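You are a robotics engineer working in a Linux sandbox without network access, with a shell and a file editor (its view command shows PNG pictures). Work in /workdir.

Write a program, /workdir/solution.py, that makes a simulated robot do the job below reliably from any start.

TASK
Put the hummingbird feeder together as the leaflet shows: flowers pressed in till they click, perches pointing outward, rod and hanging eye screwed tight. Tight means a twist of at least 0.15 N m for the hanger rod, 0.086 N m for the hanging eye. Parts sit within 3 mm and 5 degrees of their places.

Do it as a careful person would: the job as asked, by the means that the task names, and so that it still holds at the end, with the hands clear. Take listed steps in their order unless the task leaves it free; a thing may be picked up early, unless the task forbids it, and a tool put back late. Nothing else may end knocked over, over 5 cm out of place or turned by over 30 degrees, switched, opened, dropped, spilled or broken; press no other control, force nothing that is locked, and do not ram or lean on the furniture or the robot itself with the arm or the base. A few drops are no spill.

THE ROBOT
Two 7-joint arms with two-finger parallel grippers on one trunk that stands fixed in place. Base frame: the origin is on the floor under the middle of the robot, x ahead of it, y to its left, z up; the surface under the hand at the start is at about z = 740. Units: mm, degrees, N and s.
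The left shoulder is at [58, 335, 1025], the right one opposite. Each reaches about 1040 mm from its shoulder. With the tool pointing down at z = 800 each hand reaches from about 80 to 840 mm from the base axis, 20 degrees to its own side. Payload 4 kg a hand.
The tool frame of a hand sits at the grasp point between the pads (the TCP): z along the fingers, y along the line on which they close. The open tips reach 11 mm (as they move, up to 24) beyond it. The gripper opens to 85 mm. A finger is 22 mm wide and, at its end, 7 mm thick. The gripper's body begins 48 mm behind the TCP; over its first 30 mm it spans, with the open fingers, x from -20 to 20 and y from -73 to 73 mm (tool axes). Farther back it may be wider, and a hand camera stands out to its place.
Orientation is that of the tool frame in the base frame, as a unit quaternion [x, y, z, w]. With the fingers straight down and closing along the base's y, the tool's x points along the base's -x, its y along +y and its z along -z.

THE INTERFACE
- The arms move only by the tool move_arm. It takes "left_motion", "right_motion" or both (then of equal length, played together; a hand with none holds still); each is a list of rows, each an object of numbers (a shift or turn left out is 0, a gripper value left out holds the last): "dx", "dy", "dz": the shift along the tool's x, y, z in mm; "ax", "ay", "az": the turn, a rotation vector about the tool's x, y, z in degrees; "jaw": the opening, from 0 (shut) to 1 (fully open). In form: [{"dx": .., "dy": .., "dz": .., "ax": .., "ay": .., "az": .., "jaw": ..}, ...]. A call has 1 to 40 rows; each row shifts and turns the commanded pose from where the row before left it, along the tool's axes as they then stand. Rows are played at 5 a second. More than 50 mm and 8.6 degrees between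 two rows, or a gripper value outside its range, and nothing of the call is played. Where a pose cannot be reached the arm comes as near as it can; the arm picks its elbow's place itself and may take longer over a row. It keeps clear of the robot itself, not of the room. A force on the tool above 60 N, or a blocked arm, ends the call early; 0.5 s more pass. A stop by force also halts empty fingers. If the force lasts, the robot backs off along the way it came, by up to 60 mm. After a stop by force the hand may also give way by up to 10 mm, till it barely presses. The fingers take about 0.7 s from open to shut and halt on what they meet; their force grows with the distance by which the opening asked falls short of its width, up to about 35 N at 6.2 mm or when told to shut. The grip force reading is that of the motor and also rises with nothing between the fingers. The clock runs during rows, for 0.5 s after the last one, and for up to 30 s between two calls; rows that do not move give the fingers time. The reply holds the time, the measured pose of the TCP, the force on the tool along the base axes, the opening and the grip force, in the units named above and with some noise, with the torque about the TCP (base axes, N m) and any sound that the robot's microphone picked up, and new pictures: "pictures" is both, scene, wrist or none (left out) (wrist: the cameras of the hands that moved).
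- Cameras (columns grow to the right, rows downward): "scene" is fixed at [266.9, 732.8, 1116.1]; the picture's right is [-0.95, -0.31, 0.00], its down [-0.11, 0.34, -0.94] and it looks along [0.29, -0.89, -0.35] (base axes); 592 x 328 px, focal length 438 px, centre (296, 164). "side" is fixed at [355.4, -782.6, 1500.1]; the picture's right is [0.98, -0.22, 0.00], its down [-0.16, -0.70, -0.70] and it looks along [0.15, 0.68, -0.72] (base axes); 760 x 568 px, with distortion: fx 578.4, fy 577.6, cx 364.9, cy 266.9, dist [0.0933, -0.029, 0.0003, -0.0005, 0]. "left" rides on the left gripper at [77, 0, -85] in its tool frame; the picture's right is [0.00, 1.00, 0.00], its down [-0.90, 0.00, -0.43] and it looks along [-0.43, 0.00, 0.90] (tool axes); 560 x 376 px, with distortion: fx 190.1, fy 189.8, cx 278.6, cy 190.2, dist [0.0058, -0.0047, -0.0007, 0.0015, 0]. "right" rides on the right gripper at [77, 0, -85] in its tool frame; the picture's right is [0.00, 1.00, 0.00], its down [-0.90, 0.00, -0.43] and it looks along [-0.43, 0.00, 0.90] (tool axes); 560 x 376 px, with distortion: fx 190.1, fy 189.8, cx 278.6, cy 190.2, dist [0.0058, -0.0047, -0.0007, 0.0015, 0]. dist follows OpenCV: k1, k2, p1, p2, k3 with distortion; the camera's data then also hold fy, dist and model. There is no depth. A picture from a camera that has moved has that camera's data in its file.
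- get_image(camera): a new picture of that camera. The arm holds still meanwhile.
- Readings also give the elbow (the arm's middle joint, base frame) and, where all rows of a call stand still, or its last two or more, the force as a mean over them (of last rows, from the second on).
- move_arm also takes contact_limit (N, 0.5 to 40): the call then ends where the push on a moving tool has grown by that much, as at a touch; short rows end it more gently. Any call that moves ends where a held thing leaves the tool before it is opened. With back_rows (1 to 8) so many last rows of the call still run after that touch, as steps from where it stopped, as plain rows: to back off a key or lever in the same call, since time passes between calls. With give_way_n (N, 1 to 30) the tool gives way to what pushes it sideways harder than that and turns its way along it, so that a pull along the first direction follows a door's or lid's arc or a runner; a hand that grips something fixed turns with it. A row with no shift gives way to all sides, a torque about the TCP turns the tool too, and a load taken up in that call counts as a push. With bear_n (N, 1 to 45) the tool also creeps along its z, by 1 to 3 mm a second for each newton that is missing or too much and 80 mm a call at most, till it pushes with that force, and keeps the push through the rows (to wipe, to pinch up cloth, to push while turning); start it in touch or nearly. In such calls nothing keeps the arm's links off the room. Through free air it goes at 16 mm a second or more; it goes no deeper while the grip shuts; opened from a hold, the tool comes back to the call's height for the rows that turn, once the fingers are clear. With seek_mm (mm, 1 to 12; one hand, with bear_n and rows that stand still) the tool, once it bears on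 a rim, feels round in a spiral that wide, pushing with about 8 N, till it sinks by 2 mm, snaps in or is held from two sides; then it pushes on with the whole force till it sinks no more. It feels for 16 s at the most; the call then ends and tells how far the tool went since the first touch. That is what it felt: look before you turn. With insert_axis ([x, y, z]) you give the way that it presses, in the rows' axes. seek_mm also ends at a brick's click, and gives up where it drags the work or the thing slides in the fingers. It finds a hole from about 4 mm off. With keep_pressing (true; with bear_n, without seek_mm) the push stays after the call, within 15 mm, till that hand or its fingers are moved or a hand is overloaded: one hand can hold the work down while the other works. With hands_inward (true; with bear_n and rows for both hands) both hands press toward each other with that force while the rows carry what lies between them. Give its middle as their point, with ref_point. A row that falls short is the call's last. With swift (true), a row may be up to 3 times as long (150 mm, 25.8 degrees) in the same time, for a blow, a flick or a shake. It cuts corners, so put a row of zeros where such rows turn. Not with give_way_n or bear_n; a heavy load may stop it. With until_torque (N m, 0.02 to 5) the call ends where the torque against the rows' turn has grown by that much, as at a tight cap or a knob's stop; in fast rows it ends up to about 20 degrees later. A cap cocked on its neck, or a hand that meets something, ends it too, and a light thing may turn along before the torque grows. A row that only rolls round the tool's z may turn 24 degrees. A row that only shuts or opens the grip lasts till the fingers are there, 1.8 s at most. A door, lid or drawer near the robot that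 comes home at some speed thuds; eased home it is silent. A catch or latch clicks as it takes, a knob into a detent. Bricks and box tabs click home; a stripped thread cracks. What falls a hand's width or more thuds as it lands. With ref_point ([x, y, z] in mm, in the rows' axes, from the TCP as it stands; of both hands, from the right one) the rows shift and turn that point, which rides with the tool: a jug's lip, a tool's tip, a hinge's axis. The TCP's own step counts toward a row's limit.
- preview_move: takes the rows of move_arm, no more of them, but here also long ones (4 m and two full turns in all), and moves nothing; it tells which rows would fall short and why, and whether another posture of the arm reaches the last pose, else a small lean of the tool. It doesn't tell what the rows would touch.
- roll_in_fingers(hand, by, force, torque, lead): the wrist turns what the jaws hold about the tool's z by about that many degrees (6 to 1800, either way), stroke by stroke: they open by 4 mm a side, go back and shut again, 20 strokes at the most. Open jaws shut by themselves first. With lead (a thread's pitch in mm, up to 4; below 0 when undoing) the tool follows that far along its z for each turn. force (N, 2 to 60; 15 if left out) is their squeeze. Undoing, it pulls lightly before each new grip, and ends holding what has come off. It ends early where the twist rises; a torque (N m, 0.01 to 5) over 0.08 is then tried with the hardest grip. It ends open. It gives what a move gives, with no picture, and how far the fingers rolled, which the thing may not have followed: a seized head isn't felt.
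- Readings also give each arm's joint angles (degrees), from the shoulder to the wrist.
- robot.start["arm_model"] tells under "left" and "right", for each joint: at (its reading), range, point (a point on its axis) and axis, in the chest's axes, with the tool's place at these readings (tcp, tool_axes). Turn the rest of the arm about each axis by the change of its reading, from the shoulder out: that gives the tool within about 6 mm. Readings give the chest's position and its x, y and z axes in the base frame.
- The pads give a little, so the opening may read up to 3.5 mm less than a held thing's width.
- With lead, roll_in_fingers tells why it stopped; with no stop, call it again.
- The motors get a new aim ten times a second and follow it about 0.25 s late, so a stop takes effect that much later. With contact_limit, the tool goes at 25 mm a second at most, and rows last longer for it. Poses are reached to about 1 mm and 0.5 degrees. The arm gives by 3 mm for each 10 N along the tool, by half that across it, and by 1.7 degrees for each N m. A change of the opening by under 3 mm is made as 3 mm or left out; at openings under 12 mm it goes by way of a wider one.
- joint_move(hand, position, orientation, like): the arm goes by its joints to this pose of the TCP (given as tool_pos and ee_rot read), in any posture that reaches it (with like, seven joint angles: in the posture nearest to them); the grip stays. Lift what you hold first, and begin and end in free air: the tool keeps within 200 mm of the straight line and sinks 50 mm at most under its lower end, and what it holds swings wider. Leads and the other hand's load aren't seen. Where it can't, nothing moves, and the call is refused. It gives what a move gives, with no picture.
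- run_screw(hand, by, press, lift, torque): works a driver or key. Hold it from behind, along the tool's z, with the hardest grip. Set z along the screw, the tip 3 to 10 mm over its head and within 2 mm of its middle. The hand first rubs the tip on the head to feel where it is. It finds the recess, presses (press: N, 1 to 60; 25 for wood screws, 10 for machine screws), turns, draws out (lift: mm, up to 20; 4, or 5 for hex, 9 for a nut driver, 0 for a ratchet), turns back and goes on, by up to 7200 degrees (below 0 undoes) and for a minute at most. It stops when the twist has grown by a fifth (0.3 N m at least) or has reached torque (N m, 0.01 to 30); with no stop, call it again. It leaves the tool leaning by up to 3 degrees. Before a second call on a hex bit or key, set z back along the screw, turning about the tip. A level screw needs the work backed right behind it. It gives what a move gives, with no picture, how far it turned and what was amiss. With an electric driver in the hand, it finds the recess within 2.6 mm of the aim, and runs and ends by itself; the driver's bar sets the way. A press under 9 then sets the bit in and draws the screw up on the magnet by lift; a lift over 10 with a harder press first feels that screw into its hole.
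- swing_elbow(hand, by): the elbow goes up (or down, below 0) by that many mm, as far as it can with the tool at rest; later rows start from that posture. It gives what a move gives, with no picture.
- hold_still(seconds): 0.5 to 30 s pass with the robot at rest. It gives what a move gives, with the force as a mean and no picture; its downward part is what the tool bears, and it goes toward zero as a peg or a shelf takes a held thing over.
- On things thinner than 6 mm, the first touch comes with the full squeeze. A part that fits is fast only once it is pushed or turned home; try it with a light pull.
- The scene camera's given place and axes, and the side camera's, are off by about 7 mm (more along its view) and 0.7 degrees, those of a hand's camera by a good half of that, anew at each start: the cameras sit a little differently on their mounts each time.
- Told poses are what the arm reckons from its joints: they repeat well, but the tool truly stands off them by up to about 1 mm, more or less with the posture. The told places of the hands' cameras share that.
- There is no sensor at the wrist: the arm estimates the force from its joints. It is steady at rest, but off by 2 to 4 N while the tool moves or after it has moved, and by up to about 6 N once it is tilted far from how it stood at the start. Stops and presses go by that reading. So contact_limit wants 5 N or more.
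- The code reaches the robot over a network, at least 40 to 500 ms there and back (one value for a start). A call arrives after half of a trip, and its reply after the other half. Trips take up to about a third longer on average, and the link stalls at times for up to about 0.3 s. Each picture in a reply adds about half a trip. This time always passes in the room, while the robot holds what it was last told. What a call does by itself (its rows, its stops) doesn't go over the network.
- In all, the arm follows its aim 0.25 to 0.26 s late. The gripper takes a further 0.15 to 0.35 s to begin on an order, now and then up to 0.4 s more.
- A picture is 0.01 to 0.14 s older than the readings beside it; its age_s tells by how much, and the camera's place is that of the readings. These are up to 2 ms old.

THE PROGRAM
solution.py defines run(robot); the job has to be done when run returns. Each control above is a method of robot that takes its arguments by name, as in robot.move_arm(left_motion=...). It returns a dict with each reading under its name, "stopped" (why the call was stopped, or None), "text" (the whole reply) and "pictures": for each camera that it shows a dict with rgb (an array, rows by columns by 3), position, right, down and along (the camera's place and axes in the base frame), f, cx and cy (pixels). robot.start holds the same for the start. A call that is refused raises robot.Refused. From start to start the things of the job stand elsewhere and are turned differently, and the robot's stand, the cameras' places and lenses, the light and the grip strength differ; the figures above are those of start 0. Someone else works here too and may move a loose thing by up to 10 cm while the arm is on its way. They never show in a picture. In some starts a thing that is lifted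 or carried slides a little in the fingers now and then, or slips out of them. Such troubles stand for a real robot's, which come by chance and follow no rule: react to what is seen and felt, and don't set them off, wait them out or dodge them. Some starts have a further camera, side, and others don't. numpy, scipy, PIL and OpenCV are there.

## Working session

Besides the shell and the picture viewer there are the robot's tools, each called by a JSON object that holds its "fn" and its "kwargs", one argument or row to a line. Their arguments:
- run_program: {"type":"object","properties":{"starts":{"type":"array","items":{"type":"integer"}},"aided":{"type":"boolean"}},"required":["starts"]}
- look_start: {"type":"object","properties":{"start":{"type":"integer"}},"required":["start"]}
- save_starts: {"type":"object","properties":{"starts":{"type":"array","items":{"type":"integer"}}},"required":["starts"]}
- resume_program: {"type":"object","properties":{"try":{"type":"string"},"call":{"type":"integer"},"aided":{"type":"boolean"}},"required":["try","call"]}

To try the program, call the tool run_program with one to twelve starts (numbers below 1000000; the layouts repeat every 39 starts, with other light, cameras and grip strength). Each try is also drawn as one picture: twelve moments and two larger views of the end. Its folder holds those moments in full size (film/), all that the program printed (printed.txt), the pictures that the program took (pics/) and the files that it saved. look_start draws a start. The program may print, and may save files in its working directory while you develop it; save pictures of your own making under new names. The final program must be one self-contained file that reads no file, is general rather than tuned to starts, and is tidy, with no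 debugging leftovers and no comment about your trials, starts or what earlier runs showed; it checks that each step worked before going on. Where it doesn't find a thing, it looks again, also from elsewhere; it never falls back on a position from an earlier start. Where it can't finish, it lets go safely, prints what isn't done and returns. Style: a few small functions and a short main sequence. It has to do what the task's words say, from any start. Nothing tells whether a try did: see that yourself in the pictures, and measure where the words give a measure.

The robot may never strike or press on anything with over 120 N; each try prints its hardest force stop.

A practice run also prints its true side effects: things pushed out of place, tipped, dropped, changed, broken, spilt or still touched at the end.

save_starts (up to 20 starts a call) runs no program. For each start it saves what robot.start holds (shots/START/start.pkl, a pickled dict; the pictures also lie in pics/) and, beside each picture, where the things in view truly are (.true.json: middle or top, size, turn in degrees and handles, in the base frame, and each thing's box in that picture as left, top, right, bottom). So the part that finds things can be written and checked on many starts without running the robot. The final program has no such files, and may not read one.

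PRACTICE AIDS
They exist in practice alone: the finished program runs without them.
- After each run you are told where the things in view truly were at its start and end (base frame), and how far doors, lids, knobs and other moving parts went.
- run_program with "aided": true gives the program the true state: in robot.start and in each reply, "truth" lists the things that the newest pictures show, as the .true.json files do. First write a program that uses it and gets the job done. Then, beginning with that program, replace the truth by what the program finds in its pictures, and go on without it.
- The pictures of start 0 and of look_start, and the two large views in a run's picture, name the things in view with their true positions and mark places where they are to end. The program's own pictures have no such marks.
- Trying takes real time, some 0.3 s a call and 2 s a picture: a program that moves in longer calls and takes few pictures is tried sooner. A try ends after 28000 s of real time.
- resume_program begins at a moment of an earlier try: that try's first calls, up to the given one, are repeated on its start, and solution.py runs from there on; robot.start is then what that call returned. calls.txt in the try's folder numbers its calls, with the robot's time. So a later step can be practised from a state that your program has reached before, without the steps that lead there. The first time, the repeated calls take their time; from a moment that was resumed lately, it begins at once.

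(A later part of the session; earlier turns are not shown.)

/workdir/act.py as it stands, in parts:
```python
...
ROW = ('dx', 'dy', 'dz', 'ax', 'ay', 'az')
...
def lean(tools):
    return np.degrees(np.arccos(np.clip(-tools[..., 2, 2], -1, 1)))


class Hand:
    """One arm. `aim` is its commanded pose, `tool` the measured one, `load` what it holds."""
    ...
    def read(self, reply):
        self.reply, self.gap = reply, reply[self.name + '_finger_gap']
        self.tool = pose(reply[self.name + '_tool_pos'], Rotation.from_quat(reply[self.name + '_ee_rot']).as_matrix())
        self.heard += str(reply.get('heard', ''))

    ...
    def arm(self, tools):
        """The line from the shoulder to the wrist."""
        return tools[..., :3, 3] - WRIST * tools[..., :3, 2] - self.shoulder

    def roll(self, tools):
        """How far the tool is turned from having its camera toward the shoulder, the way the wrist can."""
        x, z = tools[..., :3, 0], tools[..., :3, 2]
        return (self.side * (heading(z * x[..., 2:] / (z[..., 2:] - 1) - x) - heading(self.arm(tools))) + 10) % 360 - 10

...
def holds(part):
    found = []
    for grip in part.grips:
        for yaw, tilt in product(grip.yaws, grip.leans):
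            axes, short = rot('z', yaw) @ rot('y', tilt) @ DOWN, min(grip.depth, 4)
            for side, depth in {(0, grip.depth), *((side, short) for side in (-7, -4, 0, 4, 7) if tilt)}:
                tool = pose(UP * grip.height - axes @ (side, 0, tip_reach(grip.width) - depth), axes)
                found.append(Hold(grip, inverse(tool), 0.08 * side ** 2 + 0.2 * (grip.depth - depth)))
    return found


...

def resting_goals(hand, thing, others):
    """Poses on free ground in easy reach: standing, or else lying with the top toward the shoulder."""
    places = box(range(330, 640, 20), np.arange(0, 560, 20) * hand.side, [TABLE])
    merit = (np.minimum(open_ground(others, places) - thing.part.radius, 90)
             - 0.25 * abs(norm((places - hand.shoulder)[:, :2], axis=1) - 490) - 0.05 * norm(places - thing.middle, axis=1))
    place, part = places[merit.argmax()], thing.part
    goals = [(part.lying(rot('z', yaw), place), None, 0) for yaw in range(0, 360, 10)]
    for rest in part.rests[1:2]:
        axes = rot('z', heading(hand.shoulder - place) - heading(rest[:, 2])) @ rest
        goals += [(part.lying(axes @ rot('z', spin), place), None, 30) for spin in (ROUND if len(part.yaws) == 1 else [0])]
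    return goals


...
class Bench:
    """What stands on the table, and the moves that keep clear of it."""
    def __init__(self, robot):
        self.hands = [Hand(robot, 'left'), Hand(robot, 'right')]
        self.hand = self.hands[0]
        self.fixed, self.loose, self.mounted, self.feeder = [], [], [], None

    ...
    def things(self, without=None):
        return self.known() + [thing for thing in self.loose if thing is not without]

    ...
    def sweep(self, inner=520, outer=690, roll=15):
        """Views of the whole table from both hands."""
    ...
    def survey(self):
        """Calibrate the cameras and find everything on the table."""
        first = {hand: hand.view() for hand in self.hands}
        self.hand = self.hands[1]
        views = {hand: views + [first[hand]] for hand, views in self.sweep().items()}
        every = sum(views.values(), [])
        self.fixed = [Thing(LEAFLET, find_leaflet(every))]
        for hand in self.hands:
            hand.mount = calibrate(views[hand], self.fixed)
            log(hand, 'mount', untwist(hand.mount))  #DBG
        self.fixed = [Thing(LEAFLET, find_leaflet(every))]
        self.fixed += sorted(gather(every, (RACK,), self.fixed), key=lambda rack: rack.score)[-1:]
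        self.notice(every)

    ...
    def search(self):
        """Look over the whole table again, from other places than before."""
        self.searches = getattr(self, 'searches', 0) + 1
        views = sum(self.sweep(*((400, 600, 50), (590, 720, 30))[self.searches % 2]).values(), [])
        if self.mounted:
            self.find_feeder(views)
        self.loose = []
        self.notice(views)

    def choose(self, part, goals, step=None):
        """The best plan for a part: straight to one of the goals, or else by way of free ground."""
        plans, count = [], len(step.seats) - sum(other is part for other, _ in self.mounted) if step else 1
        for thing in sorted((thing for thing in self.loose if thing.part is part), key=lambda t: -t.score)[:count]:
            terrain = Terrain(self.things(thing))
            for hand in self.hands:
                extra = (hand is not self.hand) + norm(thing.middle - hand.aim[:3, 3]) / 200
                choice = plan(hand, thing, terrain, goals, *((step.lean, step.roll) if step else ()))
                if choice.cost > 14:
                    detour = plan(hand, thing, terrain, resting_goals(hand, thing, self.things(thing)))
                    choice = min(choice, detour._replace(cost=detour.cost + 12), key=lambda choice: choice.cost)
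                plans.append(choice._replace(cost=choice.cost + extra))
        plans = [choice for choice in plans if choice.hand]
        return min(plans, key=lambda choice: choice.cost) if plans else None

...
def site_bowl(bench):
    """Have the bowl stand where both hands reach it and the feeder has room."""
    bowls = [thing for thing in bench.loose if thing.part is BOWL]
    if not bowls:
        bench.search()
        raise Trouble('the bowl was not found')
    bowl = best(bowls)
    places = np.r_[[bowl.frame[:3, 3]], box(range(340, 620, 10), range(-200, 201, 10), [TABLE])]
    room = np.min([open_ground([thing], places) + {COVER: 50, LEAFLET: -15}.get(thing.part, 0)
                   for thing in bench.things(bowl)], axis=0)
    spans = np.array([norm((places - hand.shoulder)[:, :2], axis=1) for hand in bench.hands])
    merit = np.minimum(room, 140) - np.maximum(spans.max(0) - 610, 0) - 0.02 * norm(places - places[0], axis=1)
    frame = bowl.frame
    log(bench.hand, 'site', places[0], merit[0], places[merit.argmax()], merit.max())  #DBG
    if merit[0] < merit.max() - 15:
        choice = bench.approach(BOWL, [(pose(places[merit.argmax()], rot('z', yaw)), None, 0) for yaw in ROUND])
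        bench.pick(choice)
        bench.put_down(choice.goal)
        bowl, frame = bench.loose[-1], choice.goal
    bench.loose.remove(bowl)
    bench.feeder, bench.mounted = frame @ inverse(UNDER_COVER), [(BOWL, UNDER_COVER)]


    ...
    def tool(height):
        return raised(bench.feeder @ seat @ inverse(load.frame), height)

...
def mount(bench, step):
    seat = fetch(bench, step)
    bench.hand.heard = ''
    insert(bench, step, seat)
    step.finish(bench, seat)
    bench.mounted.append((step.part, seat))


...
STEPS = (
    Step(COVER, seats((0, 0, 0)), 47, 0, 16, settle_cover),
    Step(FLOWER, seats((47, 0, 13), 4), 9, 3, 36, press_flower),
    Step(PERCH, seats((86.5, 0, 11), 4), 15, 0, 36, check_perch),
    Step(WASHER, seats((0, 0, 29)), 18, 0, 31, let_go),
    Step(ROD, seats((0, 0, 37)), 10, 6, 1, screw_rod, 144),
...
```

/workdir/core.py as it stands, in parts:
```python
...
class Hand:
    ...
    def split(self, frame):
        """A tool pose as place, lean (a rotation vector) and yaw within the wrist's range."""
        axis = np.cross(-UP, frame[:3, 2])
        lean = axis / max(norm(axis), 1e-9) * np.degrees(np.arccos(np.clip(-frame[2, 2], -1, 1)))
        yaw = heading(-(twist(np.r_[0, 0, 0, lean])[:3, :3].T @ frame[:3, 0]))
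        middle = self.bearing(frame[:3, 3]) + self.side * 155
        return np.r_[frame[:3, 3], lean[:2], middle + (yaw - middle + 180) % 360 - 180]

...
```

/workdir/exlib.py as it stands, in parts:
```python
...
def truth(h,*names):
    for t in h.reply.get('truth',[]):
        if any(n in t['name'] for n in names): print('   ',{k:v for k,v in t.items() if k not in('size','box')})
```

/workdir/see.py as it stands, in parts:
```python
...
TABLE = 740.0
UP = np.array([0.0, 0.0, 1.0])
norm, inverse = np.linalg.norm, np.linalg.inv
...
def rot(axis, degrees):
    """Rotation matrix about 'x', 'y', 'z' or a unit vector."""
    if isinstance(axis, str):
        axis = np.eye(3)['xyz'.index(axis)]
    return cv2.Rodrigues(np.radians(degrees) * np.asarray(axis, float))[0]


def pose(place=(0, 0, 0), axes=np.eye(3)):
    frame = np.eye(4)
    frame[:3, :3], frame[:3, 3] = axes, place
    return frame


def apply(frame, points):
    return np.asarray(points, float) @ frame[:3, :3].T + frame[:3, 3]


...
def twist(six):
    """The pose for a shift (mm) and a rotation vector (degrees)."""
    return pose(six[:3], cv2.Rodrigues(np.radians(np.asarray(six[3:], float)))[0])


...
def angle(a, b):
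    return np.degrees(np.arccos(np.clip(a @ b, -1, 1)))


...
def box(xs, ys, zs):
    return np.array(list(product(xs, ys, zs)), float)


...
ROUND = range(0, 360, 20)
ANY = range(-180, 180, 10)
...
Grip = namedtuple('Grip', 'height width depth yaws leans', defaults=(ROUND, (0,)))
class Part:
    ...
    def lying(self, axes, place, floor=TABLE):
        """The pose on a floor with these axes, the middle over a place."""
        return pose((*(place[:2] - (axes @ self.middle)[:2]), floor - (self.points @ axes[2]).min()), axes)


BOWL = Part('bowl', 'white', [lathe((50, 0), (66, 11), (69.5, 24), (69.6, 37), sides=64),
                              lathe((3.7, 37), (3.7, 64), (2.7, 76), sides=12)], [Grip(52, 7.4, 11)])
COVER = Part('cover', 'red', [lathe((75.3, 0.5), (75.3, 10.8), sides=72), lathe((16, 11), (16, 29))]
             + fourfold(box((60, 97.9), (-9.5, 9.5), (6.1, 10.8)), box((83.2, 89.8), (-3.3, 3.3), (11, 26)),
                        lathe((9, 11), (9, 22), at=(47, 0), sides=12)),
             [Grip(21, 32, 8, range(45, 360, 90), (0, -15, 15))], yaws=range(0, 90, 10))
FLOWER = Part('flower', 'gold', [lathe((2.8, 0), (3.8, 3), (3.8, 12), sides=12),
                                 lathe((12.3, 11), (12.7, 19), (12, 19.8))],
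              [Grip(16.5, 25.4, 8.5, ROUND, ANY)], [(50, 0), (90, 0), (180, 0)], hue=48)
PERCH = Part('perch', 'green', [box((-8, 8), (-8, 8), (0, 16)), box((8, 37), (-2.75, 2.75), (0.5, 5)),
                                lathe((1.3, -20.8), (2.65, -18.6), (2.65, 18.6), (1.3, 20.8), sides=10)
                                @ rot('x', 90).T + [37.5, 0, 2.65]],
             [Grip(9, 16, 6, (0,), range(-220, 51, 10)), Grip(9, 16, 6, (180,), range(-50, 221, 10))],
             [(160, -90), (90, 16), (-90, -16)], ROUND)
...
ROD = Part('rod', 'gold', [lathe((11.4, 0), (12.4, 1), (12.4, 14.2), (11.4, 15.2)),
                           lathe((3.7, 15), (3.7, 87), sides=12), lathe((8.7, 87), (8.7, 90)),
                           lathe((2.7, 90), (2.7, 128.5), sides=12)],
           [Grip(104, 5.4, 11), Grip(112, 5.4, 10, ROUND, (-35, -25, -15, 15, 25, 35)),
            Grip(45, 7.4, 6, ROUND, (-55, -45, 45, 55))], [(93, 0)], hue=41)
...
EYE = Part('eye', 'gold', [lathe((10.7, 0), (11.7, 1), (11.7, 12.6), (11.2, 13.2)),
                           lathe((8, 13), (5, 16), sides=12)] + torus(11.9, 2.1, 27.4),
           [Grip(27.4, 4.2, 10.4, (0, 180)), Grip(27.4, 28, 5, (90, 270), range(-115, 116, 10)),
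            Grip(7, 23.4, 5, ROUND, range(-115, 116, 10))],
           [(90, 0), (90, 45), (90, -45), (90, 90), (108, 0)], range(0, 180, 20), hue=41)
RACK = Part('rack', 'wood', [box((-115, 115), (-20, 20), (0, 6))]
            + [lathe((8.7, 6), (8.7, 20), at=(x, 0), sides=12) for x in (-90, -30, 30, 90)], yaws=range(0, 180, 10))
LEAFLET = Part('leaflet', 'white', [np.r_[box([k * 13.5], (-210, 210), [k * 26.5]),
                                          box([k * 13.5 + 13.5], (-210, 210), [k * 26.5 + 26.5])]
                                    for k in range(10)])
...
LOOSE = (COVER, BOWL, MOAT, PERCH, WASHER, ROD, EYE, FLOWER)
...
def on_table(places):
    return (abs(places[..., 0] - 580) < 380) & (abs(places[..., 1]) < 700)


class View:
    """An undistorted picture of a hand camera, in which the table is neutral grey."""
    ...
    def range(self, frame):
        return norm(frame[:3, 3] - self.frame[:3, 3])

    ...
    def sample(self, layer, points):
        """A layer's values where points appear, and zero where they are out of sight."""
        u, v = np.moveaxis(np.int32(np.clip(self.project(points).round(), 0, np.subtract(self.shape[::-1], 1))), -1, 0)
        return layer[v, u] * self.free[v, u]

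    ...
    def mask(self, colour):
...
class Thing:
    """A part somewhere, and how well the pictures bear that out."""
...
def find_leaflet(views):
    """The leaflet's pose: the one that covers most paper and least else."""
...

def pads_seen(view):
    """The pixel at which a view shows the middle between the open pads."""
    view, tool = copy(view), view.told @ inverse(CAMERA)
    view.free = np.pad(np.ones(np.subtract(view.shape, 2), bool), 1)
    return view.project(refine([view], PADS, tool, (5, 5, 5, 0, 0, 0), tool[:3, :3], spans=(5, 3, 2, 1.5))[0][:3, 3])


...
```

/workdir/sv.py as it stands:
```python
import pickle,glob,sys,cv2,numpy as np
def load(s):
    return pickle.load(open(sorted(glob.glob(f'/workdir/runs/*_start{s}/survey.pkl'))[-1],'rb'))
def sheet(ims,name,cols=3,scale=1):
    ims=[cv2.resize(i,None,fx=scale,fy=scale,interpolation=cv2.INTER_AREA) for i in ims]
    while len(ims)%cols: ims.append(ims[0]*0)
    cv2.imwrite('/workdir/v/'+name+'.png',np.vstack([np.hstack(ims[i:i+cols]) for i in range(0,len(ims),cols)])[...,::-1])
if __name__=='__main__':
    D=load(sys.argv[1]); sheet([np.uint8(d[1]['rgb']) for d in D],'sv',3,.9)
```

```bash
cd /workdir && cat > t14.py <<'E'
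from see import *
from sv import *
MM=pickle.load(open('v/mounts.pkl','rb')); ims=[]
X,Y=np.meshgrid(np.arange(1150,50,-3),np.arange(900,-900,-3),indexing='ij'); P=np.dstack([X,Y,X*0+740.])
for s in(16,18,19,24,29,38):
    D=load(s); V=[View(d[1],MM[s,d[0]],d[2]) for d in D]
    A=np.array([np.where((v.sample(v.free,P)&(apply(v.back,P)[...,2]>20))[...,None],np.dstack([v.sample(v.rgb[...,c],P) for c in range(3)]),np.nan) for v in V])
    im=np.uint8(np.clip(np.nan_to_num(np.nanmedian(A,0))*140,0,255)).copy()
    for x in(200,300,960): im[(1150-x)//3,::4]=(0,255,255)
    for y in(-700,0,700): im[::4,(900-y)//3]=(0,255,255)
    ims.append(im)
sheet(ims,'m',2,1)
E
python -W ignore t14.py
```

```text
(no output)
```

View /workdir/v/m.png

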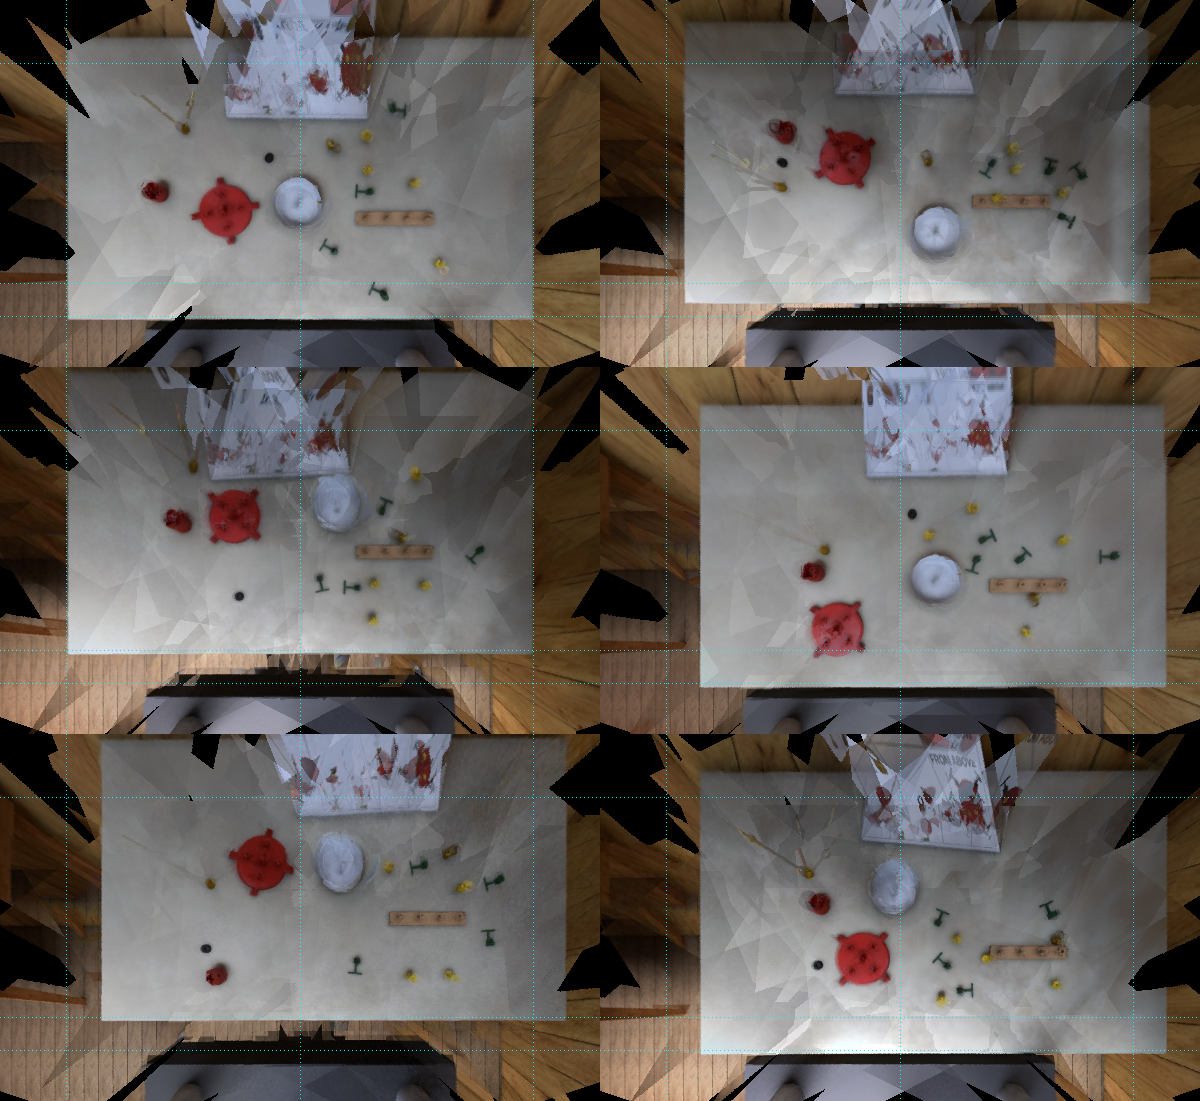

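```bash
cd /workdir && python - <<'E'
s=open('see.py').read()
def rep(a,b):
    global s
    assert a in s,a
    s=s.replace(a,b)
rep("(abs(places[..., 0] - 580) < 380) & (abs(places[..., 1]) < 700)","(abs(places[..., 0] - 600) < 400) & (abs(places[..., 1] + 50) < 750)")
rep("def pads_seen(",'''def find_edge(views):
    """The x at which the table begins."""
    xs = np.arange(150, 450, 10)
    points = box(xs, range(-400, 401, 20), [TABLE]).reshape(len(xs), -1, 3)
    beyond = sum(view.sample(np.int32(view.mask('wood') | view.mask('black') | view.mask('white')) - 0.5, points)
                 for view in views).sum(1)
    return xs[beyond >= 0].max(initial=150) + 10


def pads_seen(''')
open('see.py','w').write(s)
s=open('act.py').read()
rep("def resting_goals(hand, thing, others):","def resting_goals(hand, thing, others, edge):")
rep("box(range(330, 640, 20), np.arange(0, 560, 20) * hand.side, [TABLE])","box(range(edge + 100, 700, 20), np.arange(0, 460, 20) * hand.side, [TABLE])")
rep("resting_goals(hand, thing, self.things(thing)))","resting_goals(hand, thing, self.things(thing), self.edge))")
rep("box(range(340, 620, 10), range(-200, 201, 10), [TABLE])","box(range(max(340, bench.edge + 100), 620, 10), range(-200, 201, 10), [TABLE])")
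rep("        self.fixed = [Thing(LEAFLET, find_leaflet(every))]\n        self.fixed +=","        self.fixed, self.edge = [Thing(LEAFLET, find_leaflet(every))], find_edge(every)\n        self.fixed +=")
rep("self.mounted, self.feeder = [], [], [], None","self.mounted = [], [], []\n        self.feeder, self.edge, self.searches = None, 0, 0")
rep("self.searches = getattr(self, 'searches', 0) + 1","self.searches += 1")
open('act.py','w').write(s)
E
cat > dry.py <<'E'
import sys,pickle,time,types,tab,numpy as np
import act,dbg
from act import *
RK=pickle.load(open('v/racks.pkl','rb'))
RK[19]=pose((595,-280,740),rot('z',90)); RK[21]=pose((545,-280,740),rot('z',90)); RK[34]=pose((545,-330,740),rot('z',90))
NM={p.name:p for p in LOOSE}
def world(s):
    L=None;T=[]
    for t in tab.truth(s):
        n=t['name'].split()[-1]; c=np.array(t['centre']); y=t['yaw']
        if n not in NM: L=pose((c[0],c[1],740),rot('z',y+90))@pose((-96,0,0)); continue
        p=NM[n]
        if p is PERCH: f=pose((c[0],c[1],740),rot('z',y))@pose((-16,0,0))
        elif t['tilt']>5: f=p.lying(rot('z',y)@rot('x',t['tilt']),c,746 if s==18 and p is FLOWER else 740)
        else: f=pose((c[0],c[1],740),rot('z',y+45*(p is COVER)))
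        T.append(Thing(p,f))
    if L is None: L=pose((RK[s][0,3]+320,RK[s][1,3]+280,740))
    return [Thing(LEAFLET,L),Thing(RACK,RK[s])],T
class Robot:
    class Refused(Exception): pass
rows=0;out=[];worst=0
def play(h,rs,look=False,**o):
    global rows,worst
    rows+=len(rs)+2.5+6*look
    for r in rs:
        v=np.array([r.get(k,0) for k in ROW]); m=3 if o.get('swift') else 1
        if 'az' in r and len(r)==1: pass
        elif norm(v[:3])>50*m or norm(v[3:])>8.6*m: out.append(f'ROW{v.round()}')
        h.aim=h.tool=h.aim@twist(v)
        if 'jaw' in r: h.gap=r['jaw']*85
        if not -10<h.roll(h.aim)<348 or norm(h.arm(h.aim))>731: out.append(f'REACH{h.roll(h.aim):.0f},{norm(h.arm(h.aim)):.0f}')
    worst=max(worst,h.tool[2,3]) if h.load else worst
    if h.gap==0 and not h.load and B.cur: h.gap=B.cur.hold.grip.width
    h.heard='snap'
Hand.play=play; Hand.view=lambda h:None
Bench.notice=Bench.refit=lambda *a:None; Bench.in_hand=lambda b,v:b.hand.load.frame
def search(b): raise SystemError('no plan')
Bench.search=search
pk=Bench.pick
def pick(b,c):
    b.cur=c; pk(b,c); b.cur=None
    if c.cost>7 or c.seat is None and c.thing.part not in(BOWL,EYE) or V: out.append(f"{c.thing.part.name}{c.hand.name[0].upper()}:{c.cost:.0f}/l{lean(c.tool):.0f}w{c.hold.grip.width:.0f}{'' if c.seat is not None else 'G%.0f'%angle(c.goal[:3,2],UP)}")
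Bench.pick=pick
def lg(h,tag,*a):
    if tag=='site': out.append(f'site {a[1]:.0f}->{a[3]:.0f}@{a[2][:2].round()}')
act.log=lg
V=len(sys.argv)<4 and len(sys.argv)>1
for s in map(int,sys.argv[1:] or range(39)):
    r=Robot(); r.start=pickle.load(open(f'shots/{s}/start.pkl','rb')); B=Bench(r); B.cur=None; rows=0; out=[]; worst=0; t=time.time()
    B.fixed,B.loose=world(s); B.edge=int(RK[s][0,3]-305); B.hand=B.hands[1]
    try:
        B.sweep(); r0=rows; site_bowl(B)
        for st in STEPS:
            if st.part in(PERCH,ROD,EYE): st=st._replace(finish=let_go)
            for _ in st.seats: mount(B,st)
    except (SystemError,Trouble) as e: out.append(f'FAIL {st.part.name} {e} {[t.middle.round() for t in B.loose if t.part is st.part]}')
    print(s,f'{r0/5:.0f}+{(rows-r0)/5:.0f}s cpu{time.time()-t:.0f} z{worst:.0f}',' '.join(out)[:420],flush=True)
E
python dry.py 0 16; python - <<'E'
from see import *
from sv import *
MM=pickle.load(open('v/mounts.pkl','rb'))
for s in(16,18,19,24,29,38): print(find_edge([View(d[1],MM[s,d[0]],d[2]) for d in load(s)]),end=' ')
E
```

```text
0 42+328s cpu30 z995 site 44->132@[340.  20.] bowlL:1/l0w7G0 coverL:4/l0w32 flowerL:4/l10w25 flowerR:4/l10w25 flowerR:4/l10w25 flowerR:4/l10w25 perchR:8/l0w16 perchR:8/l0w16 perchR:8/l0w16 perchR:15/l10w16 washerR:3/l0w26 rodL:2/l0w5 moatL:1/l0w54 eyeL:19/l45w28G0 eyeL:1/l0w4
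16 42+183s cpu25 z871 site 132->140@[540.  20.] coverL:4/l0w32 flowerR:4/l10w25 flowerR:4/l10w25 flowerR:4/l10w25 flowerR:4/l10w25 perchR:8/l0w16 perchR:8/l0w16 perchL:8/l0w16 FAIL perch no plan [array([ 819., -276.,  748.])]
200 240 290 190 300 190 /workdir/act.py:103: RuntimeWarning: divide by zero encountered in divide
  return (self.side * (heading(z * x[..., 2:] / (z[..., 2:] - 1) - x) - heading(self.arm(tools))) + 10) % 360 - 10
```

```bash
cd /workdir && python - <<'E'
s=open('see.py').read()
def rep(a,b):
    global s
    assert a in s,a
    s=s.replace(a,b)
rep("Grip(16.5, 25.4, 8.5, ROUND, ANY)","Grip(16.5, 25.4, 7, ROUND, ANY)")
rep("Grip(9, 16, 6, (180,), range(-50, 221, 10))],","Grip(9, 16, 6, (180,), range(-50, 221, 10)),\n              Grip(12, 16, 4.5, (90, 270), (-60, -50, -30, -20, -10, 10, 20, 30, 50, 60))],")
open('see.py','w').write(s)
s=open('act.py').read()
rep("(z[..., 2:] - 1) - x)","(z[..., 2:] - 1.000001) - x)")
rep("tool = pose(UP * grip.height","tool = pose(UP * grip.height") 
open('act.py','w').write(s)
E
(python dry.py $(seq 0 2 38) > v/d0.txt 2>&1 &  python dry.py $(seq 1 2 38) > v/d1.txt 2>&1; wait); cat v/d0.txt v/d1.txt | sort -n | sed -E 's/ perch[LR]:[789]\/l0w16//g'
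```

```text
0 42+328s cpu30 z995 site 44->132@[340.  20.] perchR:15/l10w16 eyeL:19/l45w28G0
1 42+323s cpu28 z995 site 127->140@[ 390. -150.] perchR:10/l10w16 eyeL:50/l18w23G90 eyeR:18/l45w28G0
2 42+326s cpu35 z995 site 36->134@[360. 110.] eyeL:18/l45w28G0
3 42+342s cpu28 z995 site 55->137@[530.  50.] eyeR:45/l5w28G90 eyeL:18/l45w28G0
4 42+341s cpu27 z995 site -19->136@[462. -70.] perchR:9/l10w16 eyeR:46/l15w28G90 eyeR:18/l45w28G0
5 42+333s cpu25 z995 site 3->131@[340. 190.] eyeR:24/l35w28G0
6 42+332s cpu23 z995 site 110->139@[550.  20.] eyeR:43/l5w28G90 eyeR:19/l45w28G0
7 42+331s cpu30 z995 site -5->130@[340. 160.] eyeL:18/l35w28G0
8 42+343s cpu28 z995 site 117->139@[512. -70.] perchR:9/l10w16 perchR:9/l10w16 perchR:20/l40w16G0 eyeR:20/l45w28G0
9 42+330s cpu32 z995 site 124->140@[400.  80.] perchR:9/l10w16 eyeR:18/l35w28G0
10 42+356s cpu32 z983 site 87->138@[430.   0.] perchR:12/l30w16 washerR:10/l0w26 rodL:15/l15w5G0 eyeR:47/l25w28G90 eyeR:43/l5w28G90 eyeR:43/l5w28G90 eyeR:43/l5w28G90 FAIL eye the eye would not stand up [array([ 538., -440.,  752.])]
11 42+336s cpu32 z995 site 60->127@[ 340. -180.] perchR:9/l10w16 perchR:16/l20w16 perchR:19/l20w16G0 perchR:10/l10w16 eyeL:20/l45w28G0
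12 42+324s cpu29 z995 site -8->101@[510.  80.] eyeL:21/l35w28G0
13 42+345s cpu29 z995 site 57->132@[340. 180.] perchR:9/l10w16 perchR:15/l10w16G0 eyeR:18/l45w28G0
14 42+330s cpu28 z995 site 2->135@[413. -20.] perchR:9/l10w16 perchR:9/l10w16 rodL:14/l15w5G0 eyeL:19/l45w28G0
15 42+331s cpu30 z995 site 18->134@[422. 130.] washerR:9/l10w26 eyeL:20/l55w28G0
16 42+304s cpu28 z995 site 132->140@[540.  20.] perchR:10/l10w16 eyeR:18/l45w28G0
17 42+343s cpu30 z995 site 102->136@[350. 110.] perchR:9/l10w16 perchR:11/l10w16 rodL:14/l15w5G0 moatL:16/l20w54 eyeL:20/l35w28G0
18 42+329s cpu23 z995 site 127->140@[450. -90.] flowerR:15/l40w25 eyeL:45/l15w28G90 eyeR:18/l45w28G0
19 42+341s cpu28 z995 site -69->123@[390.  60.] rodL:16/l25w5G0 eyeR:26/l35w28G0
20 42+339s cpu42 z995 site 80->109@[340. 100.] perchR:9/l10w16 washerL:11/l10w26 eyeR:45/l5w28G90 eyeR:20/l45w28G0
21 42+320s cpu24 z995 site 119->140@[460. -40.] perchR:9/l10w16 perchR:10/l10w16 eyeL:19/l45w28G0
22 42+108s cpu17 z871 site 117->140@[550. -20.] FAIL flower no plan [array([ 865., -187.,  750.])]
23 43+321s cpu29 z995 site 122->140@[540.  40.] perchR:10/l10w16 eyeR:18/l45w28G0
24 42+315s cpu31 z995 site 87->139@[470. -70.] eyeR:26/l63w28G0
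25 42+338s cpu24 z995 site 26->134@[ 360. -180.] perchR:14/l10w16G0 perchR:9/l10w16 eyeL:20/l35w28G0
26 42+326s cpu40 z995 site 101->139@[550. -20.] perchR:9/l10w16 perchR:9/l10w16 rodL:14/l15w5G0 eyeR:18/l35w28G0
27 42+325s cpu34 z995 site 68->125@[340. 120.] eyeL:19/l35w28G0
28 41+324s cpu29 z995 site -16->127@[340. -50.] eyeR:18/l45w28G0
29 42+347s cpu29 z983 site -74->136@[561. -10.] perchR:9/l10w16 eyeR:45/l15w28G90 eyeR:43/l5w28G90 eyeR:43/l5w28G90 eyeR:43/l5w28G90 FAIL eye the eye would not stand up [array([ 471., -440.,  752.])]
30 42+342s cpu27 z995 site 29->135@[390. -50.] perchR:9/l10w16 eyeL:44/l5w28G90 eyeR:18/l35w28G0
31 42+330s cpu34 z995 site 35->135@[350. -80.] perchR:23/l50w16G0 eyeL:18/l35w28G0
32 42+328s cpu28 z995 site 41->135@[402.  50.] perchR:11/l10w16 rodL:15/l15w5G0 eyeR:19/l35w28G0
33 42+343s cpu35 z995 site 12->137@[560. -10.] perchR:9/l10w16 perchR:10/l10w16 eyeR:48/l11w23G90 eyeR:19/l45w28G0
34 42+0s cpu1 z0 site -11->133@[400. 170.] FAIL eye no plan [array([578.,  13., 752.])]
35 43+341s cpu35 z995 site 90->135@[390. 170.] perchR:15/l10w16G0 eyeR:18/l35w28G0
36 42+364s cpu24 z983 site -66->136@[ 363. -190.] perchR:11/l10w16 rodL:16/l25w5G0 eyeR:46/l15w28G90 eyeR:43/l5w28G90 eyeR:43/l5w28G90 eyeR:43/l5w28G90 FAIL eye the eye would not stand up [array([463., -40., 752.])]
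37 42+327s cpu26 z995 site 139->140@[475.  60.] perchR:15/l30w16 washerL:9/l10w26 rodL:16/l25w5G0 eyeR:20/l55w28G0
38 42+323s cpu30 z995 site 36->114@[340.  10.] flowerR:9/l40w25 eyeR:25/l35w28G0
```

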